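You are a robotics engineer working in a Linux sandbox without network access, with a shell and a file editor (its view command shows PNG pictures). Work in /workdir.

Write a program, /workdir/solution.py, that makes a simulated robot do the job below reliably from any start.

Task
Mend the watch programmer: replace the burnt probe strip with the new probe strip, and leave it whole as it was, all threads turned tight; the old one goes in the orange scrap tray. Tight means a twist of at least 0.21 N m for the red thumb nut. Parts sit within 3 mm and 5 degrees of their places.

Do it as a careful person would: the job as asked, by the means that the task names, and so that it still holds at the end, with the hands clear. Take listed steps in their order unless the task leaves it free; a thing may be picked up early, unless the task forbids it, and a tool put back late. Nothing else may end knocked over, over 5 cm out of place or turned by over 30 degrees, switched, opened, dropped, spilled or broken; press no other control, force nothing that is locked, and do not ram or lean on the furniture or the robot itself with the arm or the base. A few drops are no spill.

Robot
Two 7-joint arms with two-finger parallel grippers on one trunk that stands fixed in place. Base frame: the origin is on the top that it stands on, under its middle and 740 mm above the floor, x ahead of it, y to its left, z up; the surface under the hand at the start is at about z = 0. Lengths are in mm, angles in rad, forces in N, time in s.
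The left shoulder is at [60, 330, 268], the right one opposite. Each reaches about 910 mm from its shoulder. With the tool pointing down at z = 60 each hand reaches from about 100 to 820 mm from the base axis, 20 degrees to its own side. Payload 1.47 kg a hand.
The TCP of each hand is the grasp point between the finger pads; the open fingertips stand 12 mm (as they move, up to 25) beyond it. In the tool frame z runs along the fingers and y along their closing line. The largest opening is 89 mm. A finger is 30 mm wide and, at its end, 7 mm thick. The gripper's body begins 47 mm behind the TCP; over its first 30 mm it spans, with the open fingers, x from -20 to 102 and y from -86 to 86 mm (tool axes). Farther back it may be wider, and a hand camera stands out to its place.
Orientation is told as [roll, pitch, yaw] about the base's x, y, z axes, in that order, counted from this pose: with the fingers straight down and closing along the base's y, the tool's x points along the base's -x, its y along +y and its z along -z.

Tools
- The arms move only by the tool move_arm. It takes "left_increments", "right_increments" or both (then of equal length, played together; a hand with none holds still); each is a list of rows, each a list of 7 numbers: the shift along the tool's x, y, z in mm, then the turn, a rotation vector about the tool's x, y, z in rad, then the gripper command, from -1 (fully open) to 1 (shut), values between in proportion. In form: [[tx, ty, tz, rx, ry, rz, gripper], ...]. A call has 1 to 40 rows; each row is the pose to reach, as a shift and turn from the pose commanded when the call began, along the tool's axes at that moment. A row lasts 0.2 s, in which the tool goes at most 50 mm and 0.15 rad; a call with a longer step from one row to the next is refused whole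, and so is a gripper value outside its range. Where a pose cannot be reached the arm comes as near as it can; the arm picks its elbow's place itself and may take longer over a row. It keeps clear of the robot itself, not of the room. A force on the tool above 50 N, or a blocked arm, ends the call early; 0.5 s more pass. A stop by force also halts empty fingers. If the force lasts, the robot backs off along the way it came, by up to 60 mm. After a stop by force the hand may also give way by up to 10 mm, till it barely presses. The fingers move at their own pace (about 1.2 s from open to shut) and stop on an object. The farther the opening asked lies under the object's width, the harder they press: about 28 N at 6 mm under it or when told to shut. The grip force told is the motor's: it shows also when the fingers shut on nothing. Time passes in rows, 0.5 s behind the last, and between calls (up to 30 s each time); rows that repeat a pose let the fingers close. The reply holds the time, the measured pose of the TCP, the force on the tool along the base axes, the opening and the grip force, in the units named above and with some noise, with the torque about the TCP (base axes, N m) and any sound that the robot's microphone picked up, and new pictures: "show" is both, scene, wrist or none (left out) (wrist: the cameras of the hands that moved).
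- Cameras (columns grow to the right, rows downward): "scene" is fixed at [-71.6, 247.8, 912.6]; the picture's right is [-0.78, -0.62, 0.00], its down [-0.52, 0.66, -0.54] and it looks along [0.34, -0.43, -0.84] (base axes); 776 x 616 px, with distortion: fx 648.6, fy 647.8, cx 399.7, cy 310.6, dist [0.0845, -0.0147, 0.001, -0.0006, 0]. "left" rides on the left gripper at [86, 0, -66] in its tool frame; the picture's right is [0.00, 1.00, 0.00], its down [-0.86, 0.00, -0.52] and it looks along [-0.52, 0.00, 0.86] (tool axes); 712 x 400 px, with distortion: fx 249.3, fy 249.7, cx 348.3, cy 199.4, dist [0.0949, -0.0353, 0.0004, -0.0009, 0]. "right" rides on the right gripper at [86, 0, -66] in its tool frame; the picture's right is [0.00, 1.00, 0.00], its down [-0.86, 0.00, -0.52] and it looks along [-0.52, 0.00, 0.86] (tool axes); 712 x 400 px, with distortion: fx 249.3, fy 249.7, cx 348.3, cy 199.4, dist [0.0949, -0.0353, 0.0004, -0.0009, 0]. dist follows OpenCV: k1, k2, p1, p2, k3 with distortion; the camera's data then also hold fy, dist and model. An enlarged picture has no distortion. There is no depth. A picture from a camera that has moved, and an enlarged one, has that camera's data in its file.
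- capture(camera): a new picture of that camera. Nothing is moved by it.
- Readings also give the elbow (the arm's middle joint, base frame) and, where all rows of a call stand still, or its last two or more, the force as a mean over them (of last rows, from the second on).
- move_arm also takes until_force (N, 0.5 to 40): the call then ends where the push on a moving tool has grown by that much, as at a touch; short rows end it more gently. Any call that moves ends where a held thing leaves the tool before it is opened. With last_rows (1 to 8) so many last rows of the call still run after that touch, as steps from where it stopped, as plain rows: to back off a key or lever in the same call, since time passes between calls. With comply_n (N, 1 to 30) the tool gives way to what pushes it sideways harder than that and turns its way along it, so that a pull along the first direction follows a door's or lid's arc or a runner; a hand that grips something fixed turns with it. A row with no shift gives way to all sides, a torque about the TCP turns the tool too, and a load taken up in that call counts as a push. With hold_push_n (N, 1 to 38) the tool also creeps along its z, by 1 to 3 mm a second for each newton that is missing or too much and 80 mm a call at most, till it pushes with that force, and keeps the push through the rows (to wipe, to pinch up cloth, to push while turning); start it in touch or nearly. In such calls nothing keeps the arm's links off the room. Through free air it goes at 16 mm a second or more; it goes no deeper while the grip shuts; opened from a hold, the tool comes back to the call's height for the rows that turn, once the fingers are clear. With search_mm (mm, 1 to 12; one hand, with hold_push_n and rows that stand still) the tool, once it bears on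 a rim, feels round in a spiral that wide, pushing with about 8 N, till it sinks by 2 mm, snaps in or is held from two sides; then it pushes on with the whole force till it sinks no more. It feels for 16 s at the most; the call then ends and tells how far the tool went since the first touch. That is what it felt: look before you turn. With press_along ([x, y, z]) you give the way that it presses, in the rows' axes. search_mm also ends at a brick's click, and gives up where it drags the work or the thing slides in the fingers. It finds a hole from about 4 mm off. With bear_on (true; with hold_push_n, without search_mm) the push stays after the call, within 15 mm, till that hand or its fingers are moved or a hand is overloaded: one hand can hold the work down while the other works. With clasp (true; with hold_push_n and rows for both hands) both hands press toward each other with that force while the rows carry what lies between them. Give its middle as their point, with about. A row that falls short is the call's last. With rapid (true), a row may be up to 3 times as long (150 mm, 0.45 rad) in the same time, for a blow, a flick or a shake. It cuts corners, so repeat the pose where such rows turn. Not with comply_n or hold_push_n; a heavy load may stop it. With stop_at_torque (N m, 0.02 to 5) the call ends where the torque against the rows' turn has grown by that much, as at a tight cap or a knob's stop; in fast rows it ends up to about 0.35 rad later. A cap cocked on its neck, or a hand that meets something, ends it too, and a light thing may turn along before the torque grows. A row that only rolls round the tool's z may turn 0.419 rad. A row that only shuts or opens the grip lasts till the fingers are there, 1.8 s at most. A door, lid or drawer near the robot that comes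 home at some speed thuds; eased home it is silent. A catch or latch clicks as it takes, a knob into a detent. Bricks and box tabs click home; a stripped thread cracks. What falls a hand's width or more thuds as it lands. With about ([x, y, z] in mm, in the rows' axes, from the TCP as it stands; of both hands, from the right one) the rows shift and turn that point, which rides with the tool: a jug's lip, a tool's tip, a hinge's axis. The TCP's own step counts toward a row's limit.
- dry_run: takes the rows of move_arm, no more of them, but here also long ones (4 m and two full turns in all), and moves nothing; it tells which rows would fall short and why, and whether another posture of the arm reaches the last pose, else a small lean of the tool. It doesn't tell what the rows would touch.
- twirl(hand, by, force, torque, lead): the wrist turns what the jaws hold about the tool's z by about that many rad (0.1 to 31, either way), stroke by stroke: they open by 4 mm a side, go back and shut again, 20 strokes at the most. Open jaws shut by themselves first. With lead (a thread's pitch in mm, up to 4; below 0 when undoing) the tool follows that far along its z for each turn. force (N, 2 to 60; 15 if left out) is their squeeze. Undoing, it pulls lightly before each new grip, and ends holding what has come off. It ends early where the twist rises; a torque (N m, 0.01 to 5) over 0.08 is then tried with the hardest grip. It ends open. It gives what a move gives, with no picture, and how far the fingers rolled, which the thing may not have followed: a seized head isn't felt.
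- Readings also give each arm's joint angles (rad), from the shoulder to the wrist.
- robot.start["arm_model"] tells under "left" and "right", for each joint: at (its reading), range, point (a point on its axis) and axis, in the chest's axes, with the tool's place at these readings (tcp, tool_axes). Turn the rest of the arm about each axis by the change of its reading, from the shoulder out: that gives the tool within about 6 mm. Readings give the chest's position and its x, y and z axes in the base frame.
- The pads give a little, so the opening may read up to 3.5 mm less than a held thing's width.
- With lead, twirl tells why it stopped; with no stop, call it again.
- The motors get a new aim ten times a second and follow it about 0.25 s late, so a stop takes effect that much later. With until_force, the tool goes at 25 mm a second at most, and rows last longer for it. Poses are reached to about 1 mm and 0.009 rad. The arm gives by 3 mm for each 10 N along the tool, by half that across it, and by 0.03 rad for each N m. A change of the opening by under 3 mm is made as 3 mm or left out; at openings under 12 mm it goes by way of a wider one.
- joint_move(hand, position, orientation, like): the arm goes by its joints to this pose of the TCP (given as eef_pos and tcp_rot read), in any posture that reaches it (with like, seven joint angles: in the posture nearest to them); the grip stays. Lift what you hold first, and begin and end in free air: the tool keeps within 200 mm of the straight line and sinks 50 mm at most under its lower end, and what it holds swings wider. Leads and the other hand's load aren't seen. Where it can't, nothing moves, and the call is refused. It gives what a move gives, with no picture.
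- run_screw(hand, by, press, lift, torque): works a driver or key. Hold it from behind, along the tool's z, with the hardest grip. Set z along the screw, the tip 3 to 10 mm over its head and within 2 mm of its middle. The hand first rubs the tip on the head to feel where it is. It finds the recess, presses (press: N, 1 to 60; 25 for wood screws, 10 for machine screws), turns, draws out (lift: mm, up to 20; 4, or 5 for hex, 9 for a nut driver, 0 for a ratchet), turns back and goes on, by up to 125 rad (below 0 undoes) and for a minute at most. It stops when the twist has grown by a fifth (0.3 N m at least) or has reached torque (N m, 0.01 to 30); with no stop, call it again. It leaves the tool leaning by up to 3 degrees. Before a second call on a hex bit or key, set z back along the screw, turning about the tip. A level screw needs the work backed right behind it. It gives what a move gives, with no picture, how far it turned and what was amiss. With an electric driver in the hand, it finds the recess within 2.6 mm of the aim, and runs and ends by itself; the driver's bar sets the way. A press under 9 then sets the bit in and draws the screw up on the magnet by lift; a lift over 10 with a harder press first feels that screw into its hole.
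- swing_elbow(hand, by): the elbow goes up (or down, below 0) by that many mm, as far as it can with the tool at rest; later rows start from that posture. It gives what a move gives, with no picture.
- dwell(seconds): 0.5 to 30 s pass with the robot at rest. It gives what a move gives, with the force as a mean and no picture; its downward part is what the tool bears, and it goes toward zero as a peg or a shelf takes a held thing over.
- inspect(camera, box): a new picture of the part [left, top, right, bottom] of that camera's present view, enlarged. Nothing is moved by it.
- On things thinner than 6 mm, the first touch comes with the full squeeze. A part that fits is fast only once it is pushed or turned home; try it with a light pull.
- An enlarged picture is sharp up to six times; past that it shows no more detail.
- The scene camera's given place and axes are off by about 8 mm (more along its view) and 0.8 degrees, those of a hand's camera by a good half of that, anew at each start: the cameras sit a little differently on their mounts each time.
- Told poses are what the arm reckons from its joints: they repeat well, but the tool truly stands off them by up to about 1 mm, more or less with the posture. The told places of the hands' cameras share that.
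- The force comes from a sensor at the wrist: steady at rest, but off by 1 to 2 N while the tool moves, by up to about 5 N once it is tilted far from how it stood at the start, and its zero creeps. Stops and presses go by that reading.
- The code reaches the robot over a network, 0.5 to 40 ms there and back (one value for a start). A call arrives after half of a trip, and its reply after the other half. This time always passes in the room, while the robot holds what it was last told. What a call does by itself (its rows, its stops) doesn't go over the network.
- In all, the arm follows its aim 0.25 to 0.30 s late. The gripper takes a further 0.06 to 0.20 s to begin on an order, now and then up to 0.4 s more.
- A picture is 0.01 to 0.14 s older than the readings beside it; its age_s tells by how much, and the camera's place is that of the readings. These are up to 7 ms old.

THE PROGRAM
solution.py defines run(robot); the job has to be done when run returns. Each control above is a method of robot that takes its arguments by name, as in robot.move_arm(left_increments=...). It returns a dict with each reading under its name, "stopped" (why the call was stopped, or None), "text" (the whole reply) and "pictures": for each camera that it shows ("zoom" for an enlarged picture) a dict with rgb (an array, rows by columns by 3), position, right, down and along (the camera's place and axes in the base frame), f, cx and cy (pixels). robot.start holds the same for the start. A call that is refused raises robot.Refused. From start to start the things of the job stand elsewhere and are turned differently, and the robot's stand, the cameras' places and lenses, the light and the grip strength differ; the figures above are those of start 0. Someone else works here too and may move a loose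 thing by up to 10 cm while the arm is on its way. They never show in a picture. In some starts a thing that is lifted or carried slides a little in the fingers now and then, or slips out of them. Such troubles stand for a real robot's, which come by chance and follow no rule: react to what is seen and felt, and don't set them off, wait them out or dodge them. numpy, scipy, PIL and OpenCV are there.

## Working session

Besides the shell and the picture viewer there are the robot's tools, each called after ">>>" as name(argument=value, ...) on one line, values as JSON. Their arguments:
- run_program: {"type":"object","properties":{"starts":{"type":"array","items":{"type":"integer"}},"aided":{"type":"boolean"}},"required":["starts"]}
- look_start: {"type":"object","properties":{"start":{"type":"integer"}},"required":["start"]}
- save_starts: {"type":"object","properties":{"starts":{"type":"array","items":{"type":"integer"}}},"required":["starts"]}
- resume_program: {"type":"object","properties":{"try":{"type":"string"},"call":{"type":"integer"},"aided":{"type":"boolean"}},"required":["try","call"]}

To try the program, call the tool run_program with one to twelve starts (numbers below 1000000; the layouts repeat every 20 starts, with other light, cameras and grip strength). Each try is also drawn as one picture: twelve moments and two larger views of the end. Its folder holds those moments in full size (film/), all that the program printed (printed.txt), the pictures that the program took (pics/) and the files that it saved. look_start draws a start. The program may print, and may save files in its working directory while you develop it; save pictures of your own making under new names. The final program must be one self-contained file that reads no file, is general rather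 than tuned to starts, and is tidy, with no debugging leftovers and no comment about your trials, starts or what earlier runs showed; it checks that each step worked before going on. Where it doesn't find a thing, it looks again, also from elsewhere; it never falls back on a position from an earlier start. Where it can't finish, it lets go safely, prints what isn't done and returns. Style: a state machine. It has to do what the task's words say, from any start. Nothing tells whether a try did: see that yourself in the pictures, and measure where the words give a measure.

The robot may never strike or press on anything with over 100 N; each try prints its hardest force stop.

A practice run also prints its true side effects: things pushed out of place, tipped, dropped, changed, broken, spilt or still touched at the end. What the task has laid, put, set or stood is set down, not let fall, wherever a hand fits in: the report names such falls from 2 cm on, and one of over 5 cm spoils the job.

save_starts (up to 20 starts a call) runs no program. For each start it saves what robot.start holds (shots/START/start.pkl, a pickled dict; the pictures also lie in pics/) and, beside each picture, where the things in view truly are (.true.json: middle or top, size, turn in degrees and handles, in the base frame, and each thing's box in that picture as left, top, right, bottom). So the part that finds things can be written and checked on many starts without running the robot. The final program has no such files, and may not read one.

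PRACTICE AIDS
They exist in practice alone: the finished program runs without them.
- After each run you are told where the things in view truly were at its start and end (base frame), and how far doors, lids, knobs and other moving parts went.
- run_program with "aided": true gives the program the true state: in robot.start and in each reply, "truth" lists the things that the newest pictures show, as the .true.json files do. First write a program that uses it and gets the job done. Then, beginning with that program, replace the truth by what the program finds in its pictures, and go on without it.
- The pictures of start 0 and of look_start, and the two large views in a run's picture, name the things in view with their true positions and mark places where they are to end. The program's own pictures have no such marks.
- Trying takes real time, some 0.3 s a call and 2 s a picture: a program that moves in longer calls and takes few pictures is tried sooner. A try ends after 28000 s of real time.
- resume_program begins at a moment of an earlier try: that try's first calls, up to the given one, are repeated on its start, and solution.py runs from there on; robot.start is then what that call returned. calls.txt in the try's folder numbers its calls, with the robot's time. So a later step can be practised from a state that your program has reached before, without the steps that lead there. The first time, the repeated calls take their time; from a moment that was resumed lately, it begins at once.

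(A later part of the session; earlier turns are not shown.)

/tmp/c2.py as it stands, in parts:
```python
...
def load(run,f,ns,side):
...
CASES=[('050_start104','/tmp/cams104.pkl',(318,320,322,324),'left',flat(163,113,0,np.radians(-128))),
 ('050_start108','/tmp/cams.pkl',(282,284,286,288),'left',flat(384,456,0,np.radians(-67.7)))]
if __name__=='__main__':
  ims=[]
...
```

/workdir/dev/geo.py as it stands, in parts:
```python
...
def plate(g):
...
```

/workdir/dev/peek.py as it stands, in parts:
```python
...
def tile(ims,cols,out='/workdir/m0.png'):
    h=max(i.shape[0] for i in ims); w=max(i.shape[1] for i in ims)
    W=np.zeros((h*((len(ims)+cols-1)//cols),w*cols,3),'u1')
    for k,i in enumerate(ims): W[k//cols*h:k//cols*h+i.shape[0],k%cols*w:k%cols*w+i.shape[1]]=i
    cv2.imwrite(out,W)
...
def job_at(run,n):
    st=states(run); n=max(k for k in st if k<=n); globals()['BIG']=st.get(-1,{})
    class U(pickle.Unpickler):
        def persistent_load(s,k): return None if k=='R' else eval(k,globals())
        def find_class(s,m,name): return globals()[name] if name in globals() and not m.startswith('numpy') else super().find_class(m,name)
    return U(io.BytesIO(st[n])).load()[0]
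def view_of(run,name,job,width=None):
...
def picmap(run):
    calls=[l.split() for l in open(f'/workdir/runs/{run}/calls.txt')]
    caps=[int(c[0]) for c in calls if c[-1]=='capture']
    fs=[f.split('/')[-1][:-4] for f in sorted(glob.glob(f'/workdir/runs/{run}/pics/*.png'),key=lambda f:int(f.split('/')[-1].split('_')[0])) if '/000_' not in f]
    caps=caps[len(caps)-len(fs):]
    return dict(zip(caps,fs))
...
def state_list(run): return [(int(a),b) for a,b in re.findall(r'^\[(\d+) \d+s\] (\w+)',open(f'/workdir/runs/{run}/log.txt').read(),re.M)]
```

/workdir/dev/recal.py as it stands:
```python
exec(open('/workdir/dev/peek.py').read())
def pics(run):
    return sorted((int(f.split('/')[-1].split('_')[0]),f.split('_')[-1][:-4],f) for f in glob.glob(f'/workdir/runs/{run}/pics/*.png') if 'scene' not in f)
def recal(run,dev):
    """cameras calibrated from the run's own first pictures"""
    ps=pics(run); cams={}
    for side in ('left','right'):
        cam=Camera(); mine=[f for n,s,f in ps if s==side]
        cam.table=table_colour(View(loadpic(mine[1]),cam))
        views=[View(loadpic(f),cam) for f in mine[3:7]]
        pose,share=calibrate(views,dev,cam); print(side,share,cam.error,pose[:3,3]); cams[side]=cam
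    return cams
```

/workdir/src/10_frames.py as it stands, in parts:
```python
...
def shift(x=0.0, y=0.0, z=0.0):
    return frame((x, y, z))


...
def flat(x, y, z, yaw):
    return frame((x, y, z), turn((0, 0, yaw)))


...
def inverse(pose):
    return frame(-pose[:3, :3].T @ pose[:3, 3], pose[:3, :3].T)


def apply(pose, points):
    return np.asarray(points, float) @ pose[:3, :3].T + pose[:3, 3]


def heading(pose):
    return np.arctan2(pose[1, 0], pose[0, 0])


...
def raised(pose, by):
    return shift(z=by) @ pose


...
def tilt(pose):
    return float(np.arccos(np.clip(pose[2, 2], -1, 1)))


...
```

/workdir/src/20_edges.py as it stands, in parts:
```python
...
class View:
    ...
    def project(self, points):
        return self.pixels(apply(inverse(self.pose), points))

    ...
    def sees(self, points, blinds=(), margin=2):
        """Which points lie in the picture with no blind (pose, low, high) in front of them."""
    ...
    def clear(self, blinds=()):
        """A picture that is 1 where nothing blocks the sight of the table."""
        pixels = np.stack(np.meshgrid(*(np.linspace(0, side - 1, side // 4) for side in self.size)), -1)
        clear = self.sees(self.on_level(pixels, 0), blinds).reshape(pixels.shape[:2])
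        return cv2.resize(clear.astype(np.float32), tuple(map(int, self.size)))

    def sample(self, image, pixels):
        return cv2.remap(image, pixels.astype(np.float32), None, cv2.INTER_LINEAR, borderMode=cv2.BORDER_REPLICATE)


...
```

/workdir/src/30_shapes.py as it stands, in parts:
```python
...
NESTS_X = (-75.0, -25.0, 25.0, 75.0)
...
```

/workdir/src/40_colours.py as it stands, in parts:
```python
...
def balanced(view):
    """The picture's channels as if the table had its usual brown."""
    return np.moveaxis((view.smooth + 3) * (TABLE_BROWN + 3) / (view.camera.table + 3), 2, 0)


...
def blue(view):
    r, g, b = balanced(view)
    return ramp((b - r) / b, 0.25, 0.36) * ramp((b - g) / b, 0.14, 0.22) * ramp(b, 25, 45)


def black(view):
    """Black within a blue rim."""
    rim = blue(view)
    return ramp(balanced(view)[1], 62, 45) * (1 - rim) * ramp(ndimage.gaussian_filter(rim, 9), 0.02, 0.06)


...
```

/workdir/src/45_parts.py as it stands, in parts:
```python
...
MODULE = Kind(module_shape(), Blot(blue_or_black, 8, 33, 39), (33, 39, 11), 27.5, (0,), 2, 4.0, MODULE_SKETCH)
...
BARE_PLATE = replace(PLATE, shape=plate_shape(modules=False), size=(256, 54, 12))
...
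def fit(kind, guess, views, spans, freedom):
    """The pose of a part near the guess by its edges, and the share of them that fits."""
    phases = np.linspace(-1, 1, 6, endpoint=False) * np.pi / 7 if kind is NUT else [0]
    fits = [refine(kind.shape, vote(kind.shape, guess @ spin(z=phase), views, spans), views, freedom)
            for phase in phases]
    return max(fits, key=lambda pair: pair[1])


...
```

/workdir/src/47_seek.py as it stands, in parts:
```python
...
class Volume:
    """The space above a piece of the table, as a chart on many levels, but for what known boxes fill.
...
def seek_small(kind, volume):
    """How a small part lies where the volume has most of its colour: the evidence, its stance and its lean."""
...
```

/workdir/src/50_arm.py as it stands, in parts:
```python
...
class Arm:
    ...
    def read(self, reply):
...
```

View /workdir/m0.png

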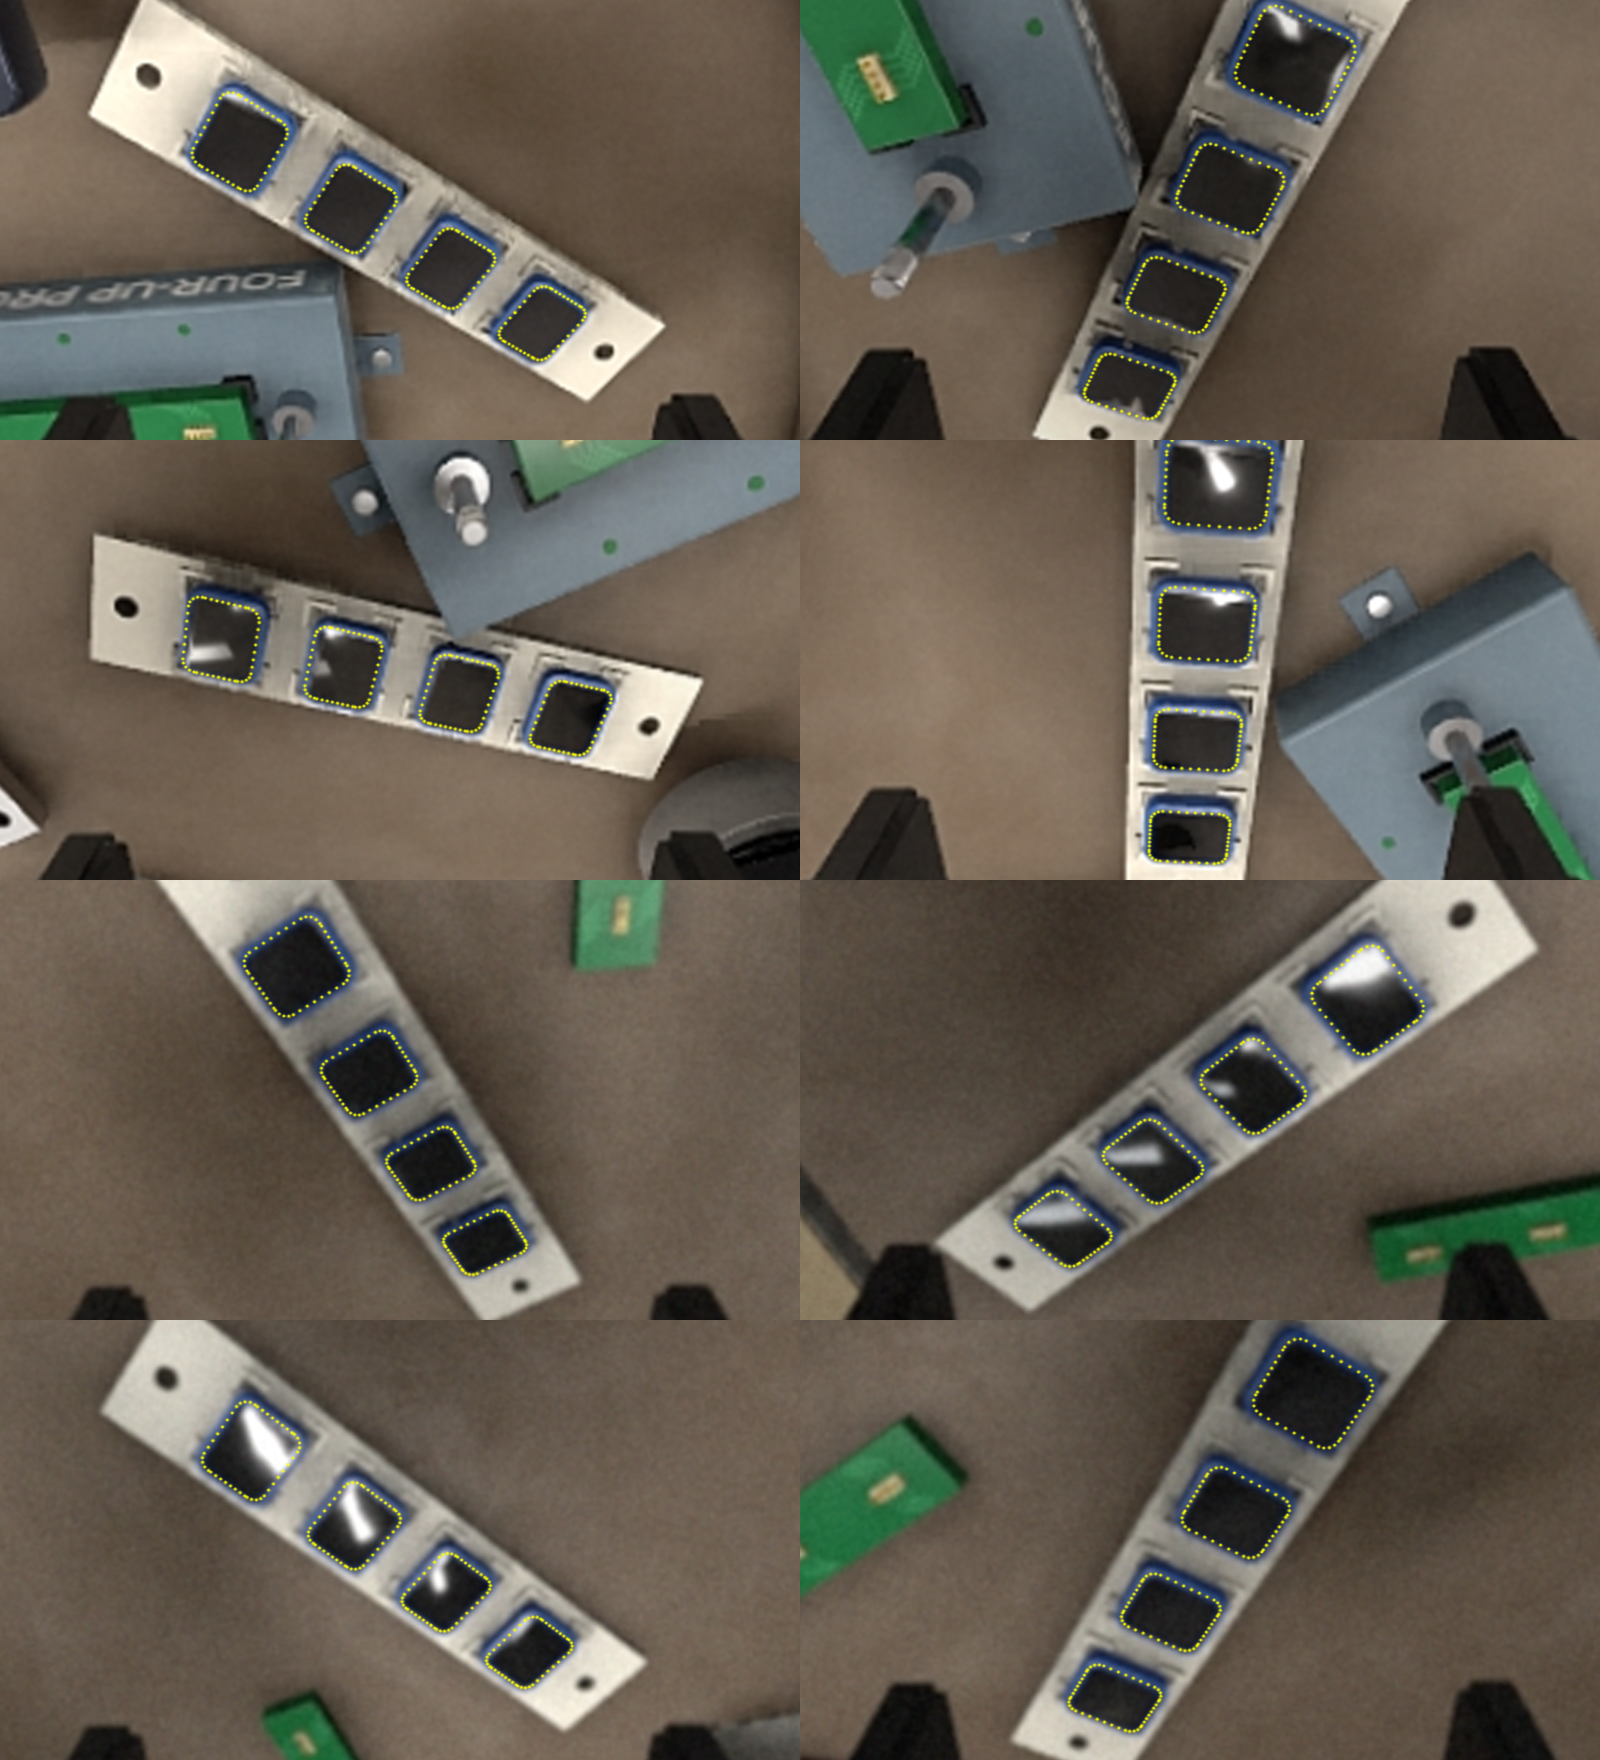

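```bash
cd /workdir && cat > dev/tcount.py <<'EOF'
exec(open('/tmp/c2.py').read().split("if __name__")[0])
def cases():
    for run,f,ns,side,g in CASES: yield run,load(run,f,ns,side),g
    for f in sorted(glob.glob('/workdir/runs/*/log.txt')):
        run=f.split('/')[-2]
        L=state_list(run)
        for k,(c,s) in enumerate(L):
            if s=='COUNT' and k+1<len(L):
                try:
                    m=picmap(run); job=job_at(run,c); after=job_at(run,L[k+1][0])
                    vs=[view_of(run,m[x],job,76) for x in m if c<x<=L[k+1][0]]
                    yield f'{run}:{c}',vs,after.plate.pose
                except Exception as e: print(run,'skip',repr(e)[:80])
for run,vs,g in cases():
    pose,share=fit(BARE_PLATE,g,vs,(3,3,0,0,0,0.02),(2,2,0,0,0,0.02)); print(run,len(vs),round(share,2))
    for x in NESTS_X:
        seat=pose@shift(x,0,8); s=''
        for up,sp,fr in ((0,(1.5,1.5,0,0,0,0),(2,2,2,.1,.1,.1)),(1.3,(1.5,1.5,0,0,0,0),(2,2,1.5,.1,.1,.1)),(1.3,(4.5,4.5,1.5,0,0,0.15),(2,2,1.5,.1,.1,.1))):
            seen,share=fit(MODULE,raised(seat,up),vs,sp,fr); off=inverse(seat)@seen
            s+=f' | {share:.2f} {off[0,3]:5.1f}{off[1,3]:5.1f}{off[2,3]:5.1f} t{tilt(off):.2f} y{heading(off):5.2f}'
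        print('  ',s)
EOF
cp /tmp/c2.py dev/c2.py; cp /tmp/cams*.pkl dev/; python3 dev/tcount.py
```

```text
050_start104 4 0.66
    | 0.87   0.9  0.6  2.2 t0.00 y-0.02 | 0.88   0.9  0.6  2.2 t0.00 y-0.02 | 0.87   1.1  0.6  2.4 t0.01 y-0.02
    | 0.82   1.0 -0.7  1.8 t0.02 y-0.00 | 0.86   0.6 -0.3  2.6 t0.04 y 0.01 | 0.87   0.4 -0.3  2.8 t0.05 y 0.01
    | 0.87   0.7 -0.3  1.8 t0.02 y-0.02 | 0.82   0.2 -0.1  2.1 t0.03 y 0.01 | 0.87   0.2 -0.1  2.2 t0.03 y 0.01
    | 0.79  -0.4  0.6  1.9 t0.02 y 0.00 | 0.77  -0.3  0.6  2.0 t0.02 y 0.00 | 0.77  -0.3  0.6  2.0 t0.02 y 0.00
050_start108 4 0.63
    | 0.81   1.1  0.0  2.2 t0.05 y 0.01 | 0.82   1.1 -0.0  2.2 t0.05 y 0.01 | 0.82   1.1 -0.0  2.2 t0.05 y 0.01
    | 0.69   1.8  1.6 -1.0 t0.01 y 0.00 | 0.92   0.7  0.6  2.5 t0.06 y 0.01 | 0.94   0.7  0.6  2.6 t0.06 y 0.00
    | 0.75  -0.3  0.6  1.9 t0.03 y-0.00 | 0.83  -0.5  0.6  2.1 t0.04 y 0.00 | 0.90  -0.5  0.6  2.3 t0.04 y 0.01
    | 0.84  -1.0  0.6  2.1 t0.04 y 0.00 | 0.85  -0.9  0.5  2.2 t0.04 y-0.00 | 0.87  -1.0  0.6  2.3 t0.04 y 0.00
038_start27:193 4 0.49
    | 0.56  -0.4 -1.7 -0.2 t0.02 y 0.03 | 0.59  -0.5 -2.1  0.3 t0.01 y 0.01 | 0.62  -1.1 -1.3 -0.7 t0.03 y-0.01
    | 0.65  -0.5 -1.4 -0.1 t0.04 y 0.00 | 0.58  -0.3 -1.7  0.4 t0.04 y-0.01 | 0.66  -0.5 -1.4 -0.1 t0.04 y-0.00
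    | 0.62  -0.4 -1.3 -0.3 t0.04 y 0.03 | 0.58  -0.8 -2.0  0.3 t0.03 y 0.01 | 0.64  -0.4 -1.3 -0.3 t0.04 y 0.03
    | 0.70  -0.1 -1.3 -0.4 t0.01 y 0.00 | 0.60  -1.0 -0.4  0.7 t0.02 y-0.00 | 0.71  -0.2 -1.3 -0.4 t0.01 y 0.00
041_start2:296 4 0.64
    | 0.76  -0.1 -0.6 -0.1 t0.03 y 0.00 | 0.74  -0.1 -0.3  0.0 t0.03 y-0.01 | 0.76  -0.1 -0.6 -0.2 t0.03 y-0.00
    | 0.81   0.8 -0.0  0.1 t0.01 y-0.01 | 0.79   0.7 -0.0  0.3 t0.01 y-0.01 | 0.83   0.8 -0.0  0.0 t0.02 y-0.01
    | 0.81   0.8 -0.0 -0.2 t0.02 y 0.00 | 0.83   0.8 -0.0 -0.1 t0.02 y 0.00 | 0.81   0.9 -0.0 -0.2 t0.02 y 0.00
    | 0.85   1.2  0.3 -0.1 t0.02 y 0.01 | 0.85   1.1  0.3 -0.0 t0.02 y 0.01 | 0.86   1.2  0.3 -0.1 t0.02 y 0.01
043_start8:167 4 0.52
    | 0.54  -1.5 -1.9 -1.4 t0.04 y 0.01 | 0.46   0.7  0.3  1.9 t0.01 y 0.00 | 0.87   1.0 -4.1  1.8 t0.06 y 0.02
    | 0.84   1.1  0.3  0.3 t0.02 y-0.00 | 0.83   1.1  0.3  0.3 t0.02 y-0.00 | 0.84   1.0  0.3  0.3 t0.02 y-0.01
    | 0.86   1.0  0.2  0.1 t0.02 y-0.00 | 0.87   1.0  0.2  0.2 t0.02 y-0.00 | 0.85   1.0  0.2  0.1 t0.02 y-0.00
    | 0.46  -0.3  0.9  1.4 t0.05 y 0.01 | 0.46  -0.3  0.9  1.4 t0.05 y 0.01 | 0.78  -0.2 -5.8  1.8 t0.07 y 0.02
044_start8:167 4 0.53
    | 0.48  -1.4  1.9 -0.2 t0.02 y 0.02 | 0.42   1.5  0.1  2.3 t0.02 y-0.01 | 0.83   1.2 -4.1  1.9 t0.06 y 0.03
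    | 0.83   1.2  0.2  0.3 t0.02 y-0.00 | 0.84   1.3  0.2  0.3 t0.02 y 0.00 | 0.83   1.3  0.2  0.3 t0.02 y-0.00
    | 0.85   1.2  0.2  0.1 t0.02 y-0.00 | 0.86   1.2  0.2  0.2 t0.02 y-0.00 | 0.86   1.2  0.2  0.1 t0.02 y-0.00
    | 0.45  -0.0  1.1  1.3 t0.05 y 0.01 | 0.45  -0.0  1.0  1.4 t0.06 y 0.01 | 0.79  -0.1 -5.9  1.8 t0.07 y 0.02
044_start8:306 4 0.54
    | 0.76   0.8  1.0  0.2 t0.01 y-0.00 | 0.76   0.9  1.0  0.3 t0.01 y 0.00 | 0.76   0.9  1.0  0.3 t0.01 y 0.00
    | 0.77   1.4  0.4  0.2 t0.02 y-0.01 | 0.78   1.4  0.4  0.2 t0.02 y-0.01 | 0.77   1.4  0.4  0.2 t0.02 y-0.01
    | 0.84   1.3  0.3  0.0 t0.02 y 0.00 | 0.84   1.3  0.3  0.1 t0.02 y 0.00 | 0.83   1.3  0.3  0.0 t0.02 y 0.00
    | 0.80   0.5  0.0 -0.0 t0.01 y-0.01 | 0.80   0.5  0.0  0.0 t0.01 y-0.01 | 0.81   0.5  0.0 -0.0 t0.01 y-0.01
045_start10:309 4 0.65
    | 0.46   0.4 -0.0  0.1 t0.02 y-0.01 | 0.49   2.3 -2.1  2.6 t0.02 y-0.01 | 0.46   0.6  3.8  0.3 t0.03 y-0.01
    | 0.46  -1.3 -0.0  0.3 t0.06 y-0.02 | 0.48   1.6  1.8  2.8 t0.02 y 0.00 | 0.49   1.6  1.7  3.1 t0.02 y 0.02
    | 0.43   1.9  0.0  0.2 t0.02 y-0.02 | 0.37   1.6  1.8  2.6 t0.03 y-0.02 | 0.41   4.8 -2.7  2.7 t0.02 y 0.13
    | 0.37   0.3  0.0  0.3 t0.03 y-0.03 | 0.47  -2.3  1.6  3.0 t0.02 y 0.02 | 0.45  -1.6  3.7  0.3 t0.03 y 0.01
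046_start0:310 4 0.6
    | 0.66  -1.0 -0.3  0.4 t0.04 y 0.00 | 0.58   0.3 -1.2  1.6 t0.02 y-0.01 | 0.58   0.3 -1.2  1.6 t0.02 y-0.01
    | 0.67  -1.0 -0.3  0.8 t0.03 y-0.01 | 0.69  -0.3 -0.3  1.0 t0.02 y-0.02 | 0.69  -0.3 -0.3  1.0 t0.02 y-0.02
    | 0.69  -0.3 -0.0  0.8 t0.02 y 0.01 | 0.70  -0.4 -0.0  0.9 t0.03 y 0.02 | 0.70  -0.4 -0.0  0.9 t0.03 y 0.02
    | 0.67  -0.8  0.5  1.1 t0.03 y 0.03 | 0.61  -1.0  0.7  1.3 t0.02 y 0.02 | 0.61  -1.0  0.7  1.3 t0.02 y 0.02
049_start1:237 4 0.53
    | 0.39  -1.4 -1.3  1.4 t0.01 y-0.00 | 0.40  -1.0 -1.3  1.9 t0.02 y 0.00 | 0.40   0.2  2.6  2.2 t0.03 y 0.03
    | 0.40   1.3 -2.3  0.0 t0.06 y 0.01 | 0.45   1.7 -1.3  2.2 t0.05 y 0.00 | 0.49   2.8  2.3  3.2 t0.04 y-0.02
    | 0.38   1.6 -1.7  0.5 t0.03 y 0.01 | 0.33   1.6 -1.8  1.0 t0.02 y 0.02 | 0.47   3.1  4.6 -0.3 t0.02 y-0.00
    | 0.41  -0.4 -2.0  0.3 t0.03 y-0.00 | 0.44  -0.7 -1.6  1.3 t0.03 y-0.02 | 0.41   0.4  2.7  2.7 t0.03 y-0.03
```

```bash
cd /workdir && grep -A1 "\] COUNT" runs/*/log.txt | grep fit | cut -c1-120; grep -h "small\|     share\|   way" runs/04[3-9]*/log.txt | head -60
```

```text
runs/038_start27/log.txt-   fit 0.64 [ 1.4 -0.5  0. ] [ 0  0 -3] at [ 279.1 -156.6   47. ]
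runs/041_start2/log.txt-   fit 0.66 [ 0.1 -0.1  0. ] [0 0 1] at [380.   95.5  47. ]
runs/043_start8/log.txt-   fit 0.58 [-0.2 -0.3  0. ] [0 0 5] at [279.5  -4.8  47. ]
runs/044_start8/log.txt-   fit 0.58 [-0.3 -0.3  0. ] [0 0 5] at [279.5  -4.8  47. ]
runs/044_start8/log.txt-   fit 0.60 [ 0.  -0.2  0. ] [0 0 4] at [279.5  -5.   47. ]
runs/045_start10/log.txt-   fit 0.79 [ 0.3 -0.1  0. ] [ 0  0 -1] at [321.3 184.1   0. ]
runs/046_start0/log.txt-   fit 0.67 [ 0.1 -0.2  0. ] [0 0 0] at [ 229.5 -104.9   47. ]
runs/049_start1/log.txt-   fit 0.71 [-1.1  0.   0. ] [0 0 1] at [ 398.1 -566.8    0. ]
   way 109 1.0 [372.74  28.32   0.22] 86 0.04 0
   way 22 0.48 [372.46  28.36   6.95] 86 0.04 3.1
   way 99 1.0 [372.64  28.29   0.23] 86 0.03 0
   way 40 1.0 [371.52  28.81   3.23] 86 0.04 0
   way 14 0.48 [372.42  28.3    6.94] 86 0.04 3.1
   way 771 1.0 [274.76  69.48  57.81] 91 0.07 0
   way 1002 1.0 [273.86 -78.55  58.52] 91 0.04 0
   way 1446 1.0 [224.68 182.75   1.42] -91 0.07 0
   way 1255 1.0 [ 79.36 135.22   0.61] 114 0.08 0
   way 888 1.0 [279.95  70.11  56.24] -92 0.01 0
   way 203 0.48 [336.66   1.55  26.1 ] 108 0.21 3.1
   way 199 0.8 [336.76   1.04  25.81] 108 0.21 3.1
   way 70 0.6 [337.44   1.29  30.03] 108 0.21 0
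   way 260 0.8 [256.27 197.6    0.37] 158 0.0 -1.6
   way 223 0.8 [258.01 201.2    0.37] 158 0.0 1.6
   way 104 0.24 [255.91 201.02  -5.18] 160 0.06 -1.6
   way 279 1.0 [321.51 184.01   0.38] 0 0.0 0
   way 234 0.8 [320.61 183.99  -3.63] 0 0.0 3.1
   way 204 0.8 [321.3  184.03  -3.63] 1 0.01 3.1
   way 1549 0.48 [320.75  40.61  22.49] 180 0.0 2.7
   way 1119 0.48 [302.25  37.11  20.32] 180 0.0 0.6
   way 1448 0.48 [318.25  59.75  18.82] -100 0.0 2.6
   way 1096 0.48 [321.75  54.75  12.58] 66 0.0 2.9
   way 2850 0.24 [369.25 -43.61  -7.68] -40 0.0 2.6
   way 1261 0.24 [374.75 -63.61 -16.5 ] 0 0.0 3.1
   way 1443 0.48 [312.26  59.52  27.5 ] -90 0.0 3.1
   way 982 0.48 [316.76  39.02  35.58] 22 0.0 2.9
   way 1131 0.48 [312.25  -5.89  20.  ] -90 0.0 3.1
   way 1360 0.8 [360.25 -42.89   3.5 ] -90 0.0 3.1
   way 1297 0.48 [358.25 -24.89   8.5 ] 0 0.0 3.1
   way 1310 0.8 [360.3 -17.8   1.5] 0 0.0 3.1
   way 1289 0.8 [364.8  -37.8   -2.92] -154 0.0 2.9
   way 1257 0.8 [361.8  -38.8    4.58] 66 0.0 2.9
   way 59 0.24 [292.81 -53.78   1.31] 89 0.21 -1.6
   way 31 0.24 [285.9  -54.09   2.72] 89 0.22 1.6
   way 206 0.8 [334.62 -86.35   1.24] 73 0.02 3.1
   way 80 0.3 [335.04 -86.44  -5.32] 73 0.04 0
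   way 42 0.3 [335.67 -85.4   -2.34] 73 0.06 0
   way 182 0.8 [334.94 -87.06   1.16] 73 0.03 3.1
   way 134 0.8 [334.15 -87.23   0.8 ] 73 0.02 3.1
   way 85 0.3 [334.94 -87.18  -5.33] 73 0.03 0
   way 68 0.8 [355.27 -23.41  -0.19] 90 0.08 1.6
   way 36 1.0 [350.23 -24.54   2.79] 90 0.59 0
   way 95 1.0 [352.11 -23.12   0.45] 90 0.01 0
   way 27 0.48 [352.18 -23.33   7.14] 90 0.01 3.1
   way 55 0.24 [292.46 -53.18   1.26] 89 0.22 -1.6
   way 36 0.24 [286.07 -54.86   2.62] 89 0.21 1.6
   way 75 0.8 [294.7  -53.23   1.01] 89 0.13 -1.6
   way 25 0.24 [286.49 -61.06   2.41] 89 0.19 1.6
   way 51 0.8 [294.53 -51.46   1.17] 89 0.14 -1.6
   way 40 0.24 [287.62 -50.95   6.38] 90 0.17 1.6
   way 38 0.8 [294.06 -53.86   1.26] 89 0.16 -1.6
   way 37 0.24 [291.43 -52.51   3.09] 89 0.04 1.6
   way 18 0.24 [287.28 -58.18   2.51] 89 0.16 1.6
   way 43 0.24 [293.63 -54.09   1.39] 89 0.17 -1.6
   way 33 0.24 [285.48 -54.39   3.27] 89 0.22 1.6
   way 18 0.24 [286.5  -58.29   3.02] 89 0.19 1.6
   way 51 0.24 [286.76 -65.34   2.92] 89 0.17 1.6
   way 41 0.24 [293.42 -55.17   1.11] 89 0.17 -1.6
   way 32 0.24 [290.95 -48.46   1.07] 89 0.27 -1.6
```

```bash
cd /workdir && cat > /tmp/c3.py <<'EOF'
exec(open('/workdir/dev/tcount.py').read().split("for run,vs,g in cases")[0])
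ims=[]
for run,vs,g in cases():
    if run.startswith(('045','049','044')): continue
    pose,share=fit(BARE_PLATE,g,vs,(3,3,0,0,0,0.02),(2,2,0,0,0,0.02)); print(run)
    pts=np.array([(x+a,b,19) for x in NESTS_X for a in np.linspace(-9,9,5) for b in np.linspace(-12,12,5)])
    for v in vs:
        P=apply(pose,pts); P=P[v.sees(P)]
        B=np.moveaxis(balanced(v),0,2).astype('f4').copy(); c=v.sample(B,v.project(P)[None])[0]
        print('   g',np.percentile(c[:,1],(10,50,75,90)).round(),'(r-b)/g',np.percentile((c[:,0]-c[:,2])/c[:,1],(10,50,90)).round(2),'black',v.sample(black(v).astype('f4'),v.project(P)[None]).mean().round(2))
EOF
python3 /tmp/c3.py
```

```text
050_start104
   g [42. 49. 54. 56.] (r-b)/g [0.1  0.14 0.16] black 0.73
   g [33. 37. 42. 45.] (r-b)/g [0.13 0.17 0.2 ] black 0.89
   g [36. 47. 51. 72.] (r-b)/g [0.1  0.19 0.25] black 0.58
   g [30. 48. 52. 71.] (r-b)/g [0.08 0.14 0.18] black 0.72
050_start108
   g [25. 28. 30. 33.] (r-b)/g [-0.19  0.02  0.08] black 0.99
   g [ 27.  37.  92. 186.] (r-b)/g [0.   0.06 0.11] black 0.6
   g [ 30.  42. 108. 221.] (r-b)/g [-0.1   0.05  0.08] black 0.53
   g [24. 33. 37. 40.] (r-b)/g [-0.09  0.05  0.11] black 0.98
038_start27:193
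   g [24. 28. 39. 84.] (r-b)/g [-0.04  0.03  0.11] black 0.7
   g [27. 28. 30. 36.] (r-b)/g [-0.05 -0.01  0.02] black 0.96
   g [25. 31. 32. 33.] (r-b)/g [-0.18 -0.    0.04] black 0.95
   g [26. 31. 33. 34.] (r-b)/g [-0.13  0.01  0.04] black 0.95
041_start2:296
   g [53. 59. 62. 64.] (r-b)/g [0.03 0.06 0.07] black 0.21
   g [38. 56. 61. 71.] (r-b)/g [0.04 0.08 0.09] black 0.42
   g [39. 43. 45. 49.] (r-b)/g [0.05 0.09 0.12] black 0.87
   g [44. 52. 57. 62.] (r-b)/g [0.04 0.06 0.07] black 0.54
043_start8:167
   g [26. 31. 33. 42.] (r-b)/g [-0.01  0.06  0.1 ] black 0.91
   g [22. 26. 31. 45.] (r-b)/g [-0.13  0.06  0.1 ] black 0.88
   g [ 22.  27.  52. 147.] (r-b)/g [-0.11  0.08  0.13] black 0.7
   g [25. 31. 34. 46.] (r-b)/g [-0.    0.07  0.11] black 0.88
046_start0:310
   g [ 22.  29.  56. 140.] (r-b)/g [0.01 0.09 0.14] black 0.65
   g [23. 25. 27. 30.] (r-b)/g [0.   0.08 0.13] black 0.97
   g [23. 29. 31. 33.] (r-b)/g [0.02 0.09 0.14] black 0.97
   g [24. 33. 35. 37.] (r-b)/g [0.07 0.12 0.17] black 0.93
```

```bash
cd /workdir && cat > /tmp/c4.py <<'EOF'
exec(open('/workdir/dev/c2.py').read().split("if __name__")[0])
DEBUG=True
for run,f,ns,side,pose,k in (('050_start104','/tmp/cams104.pkl',(327,329,332,334),'left',flat(161.24,114.76,0,np.radians(-128.8)),0),
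   ('050_start108','/tmp/cams.pkl',(292,294,296,298),'left',flat(384.4,456.4,0,np.radians(-67.7)),0)):
  for k in range(4):
    vs=load(run,f,ns,side)
    known=[(pose,*s) for s in BARE_PLATE.shape.solids]+[(pose@shift(x,0,8),*MODULE.shape.solids[0]) for i,x in enumerate(NESTS_X) if i!=k]
    c=pose@shift(NESTS_X[k],0,8); print(run,k,c[:3,3])
    vol=Volume(c,vs,known,known)
    print(list((round(a),s[:3,3],l) for a,s,l in seek_small(MODULE,vol)))
EOF
python3 /tmp/c4.py
```

```text
050_start104 0 [208.24 173.21   8.  ]
     small [208.24 169.21  24.  ] 328 [209.74 173.71  -2.  ] -131 1.57
[]
050_start104 1 [176.91 134.24   8.  ]
     small [178.91 134.24  24.  ] 463 [178.91 134.24  -1.35] -172 0.79
[]
050_start104 2 [145.57  95.28   8.  ]
     small [147.57  97.28  24.  ] 345 [147.57  97.28   3.22] -169 1.37
[]
050_start104 3 [114.24  56.31   8.  ]
     small [116.24  56.31  24.  ] 512 [114.74  56.31   0.15] -125 0.79
[(512, array([114.74,  56.31,   0.15]), np.float64(0.7853981633974483))]
050_start108 0 [355.94 525.79   8.  ]
     small [355.94 523.79  24.  ] 572 [355.94 526.79   1.82] -100 0.59
[(572, array([355.94, 526.79,   1.82]), np.float64(0.5890486225480862))]
050_start108 1 [374.91 479.53   8.  ]
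     small [374.91 479.53  24.  ] 673 [374.91 481.03   3.32] -80 0.59
[(673, array([374.91, 481.03,   3.32]), np.float64(0.5890486225480862))]
050_start108 2 [393.89 433.27   8.  ]
     small [391.89 435.27  24.  ] 592 [393.39 435.27   3.32] -100 0.59
[(592, array([393.39, 435.27,   3.32]), np.float64(0.5890486225480862))]
050_start108 3 [412.86 387.01   8.  ]
     small [412.86 391.01  24.  ] 850 [414.36 389.51   3.32] -80 0.59
[(850, array([414.36, 389.51,   3.32]), np.float64(0.5890486225480862))]
```

```bash
cd /workdir && cat > /tmp/c5.py <<'EOF'
exec(open('/workdir/dev/c2.py').read().split("if __name__")[0])
ims=[]
for run,f,ns,side,pose,k in (('050_start104','/tmp/cams104.pkl',(327,329,332,334),'left',flat(161.24,114.76,0,np.radians(-128.8)),0),
   ('050_start108','/tmp/cams.pkl',(292,294,296,298),'left',flat(384.4,456.4,0,np.radians(-67.7)),0)):
    vs=load(run,f,ns,side); c=pose@shift(NESTS_X[0],0,14)
    for fn in (lambda v:v.rgb[...,::-1].astype('u1').copy(), lambda v:(255*np.dstack([blue(v),black(v),1-v.clear()])).astype('u1')):
      for v in vs:
        u=v.project(c[:3,3]); ims.append(cv2.resize(cv2.getRectSubPix(fn(v),(130,110),(float(u[0]),float(u[1]))),None,fx=3,fy=3))
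tile(ims,4)
EOF
python3 /tmp/c5.py
```

```text
(no output)
```

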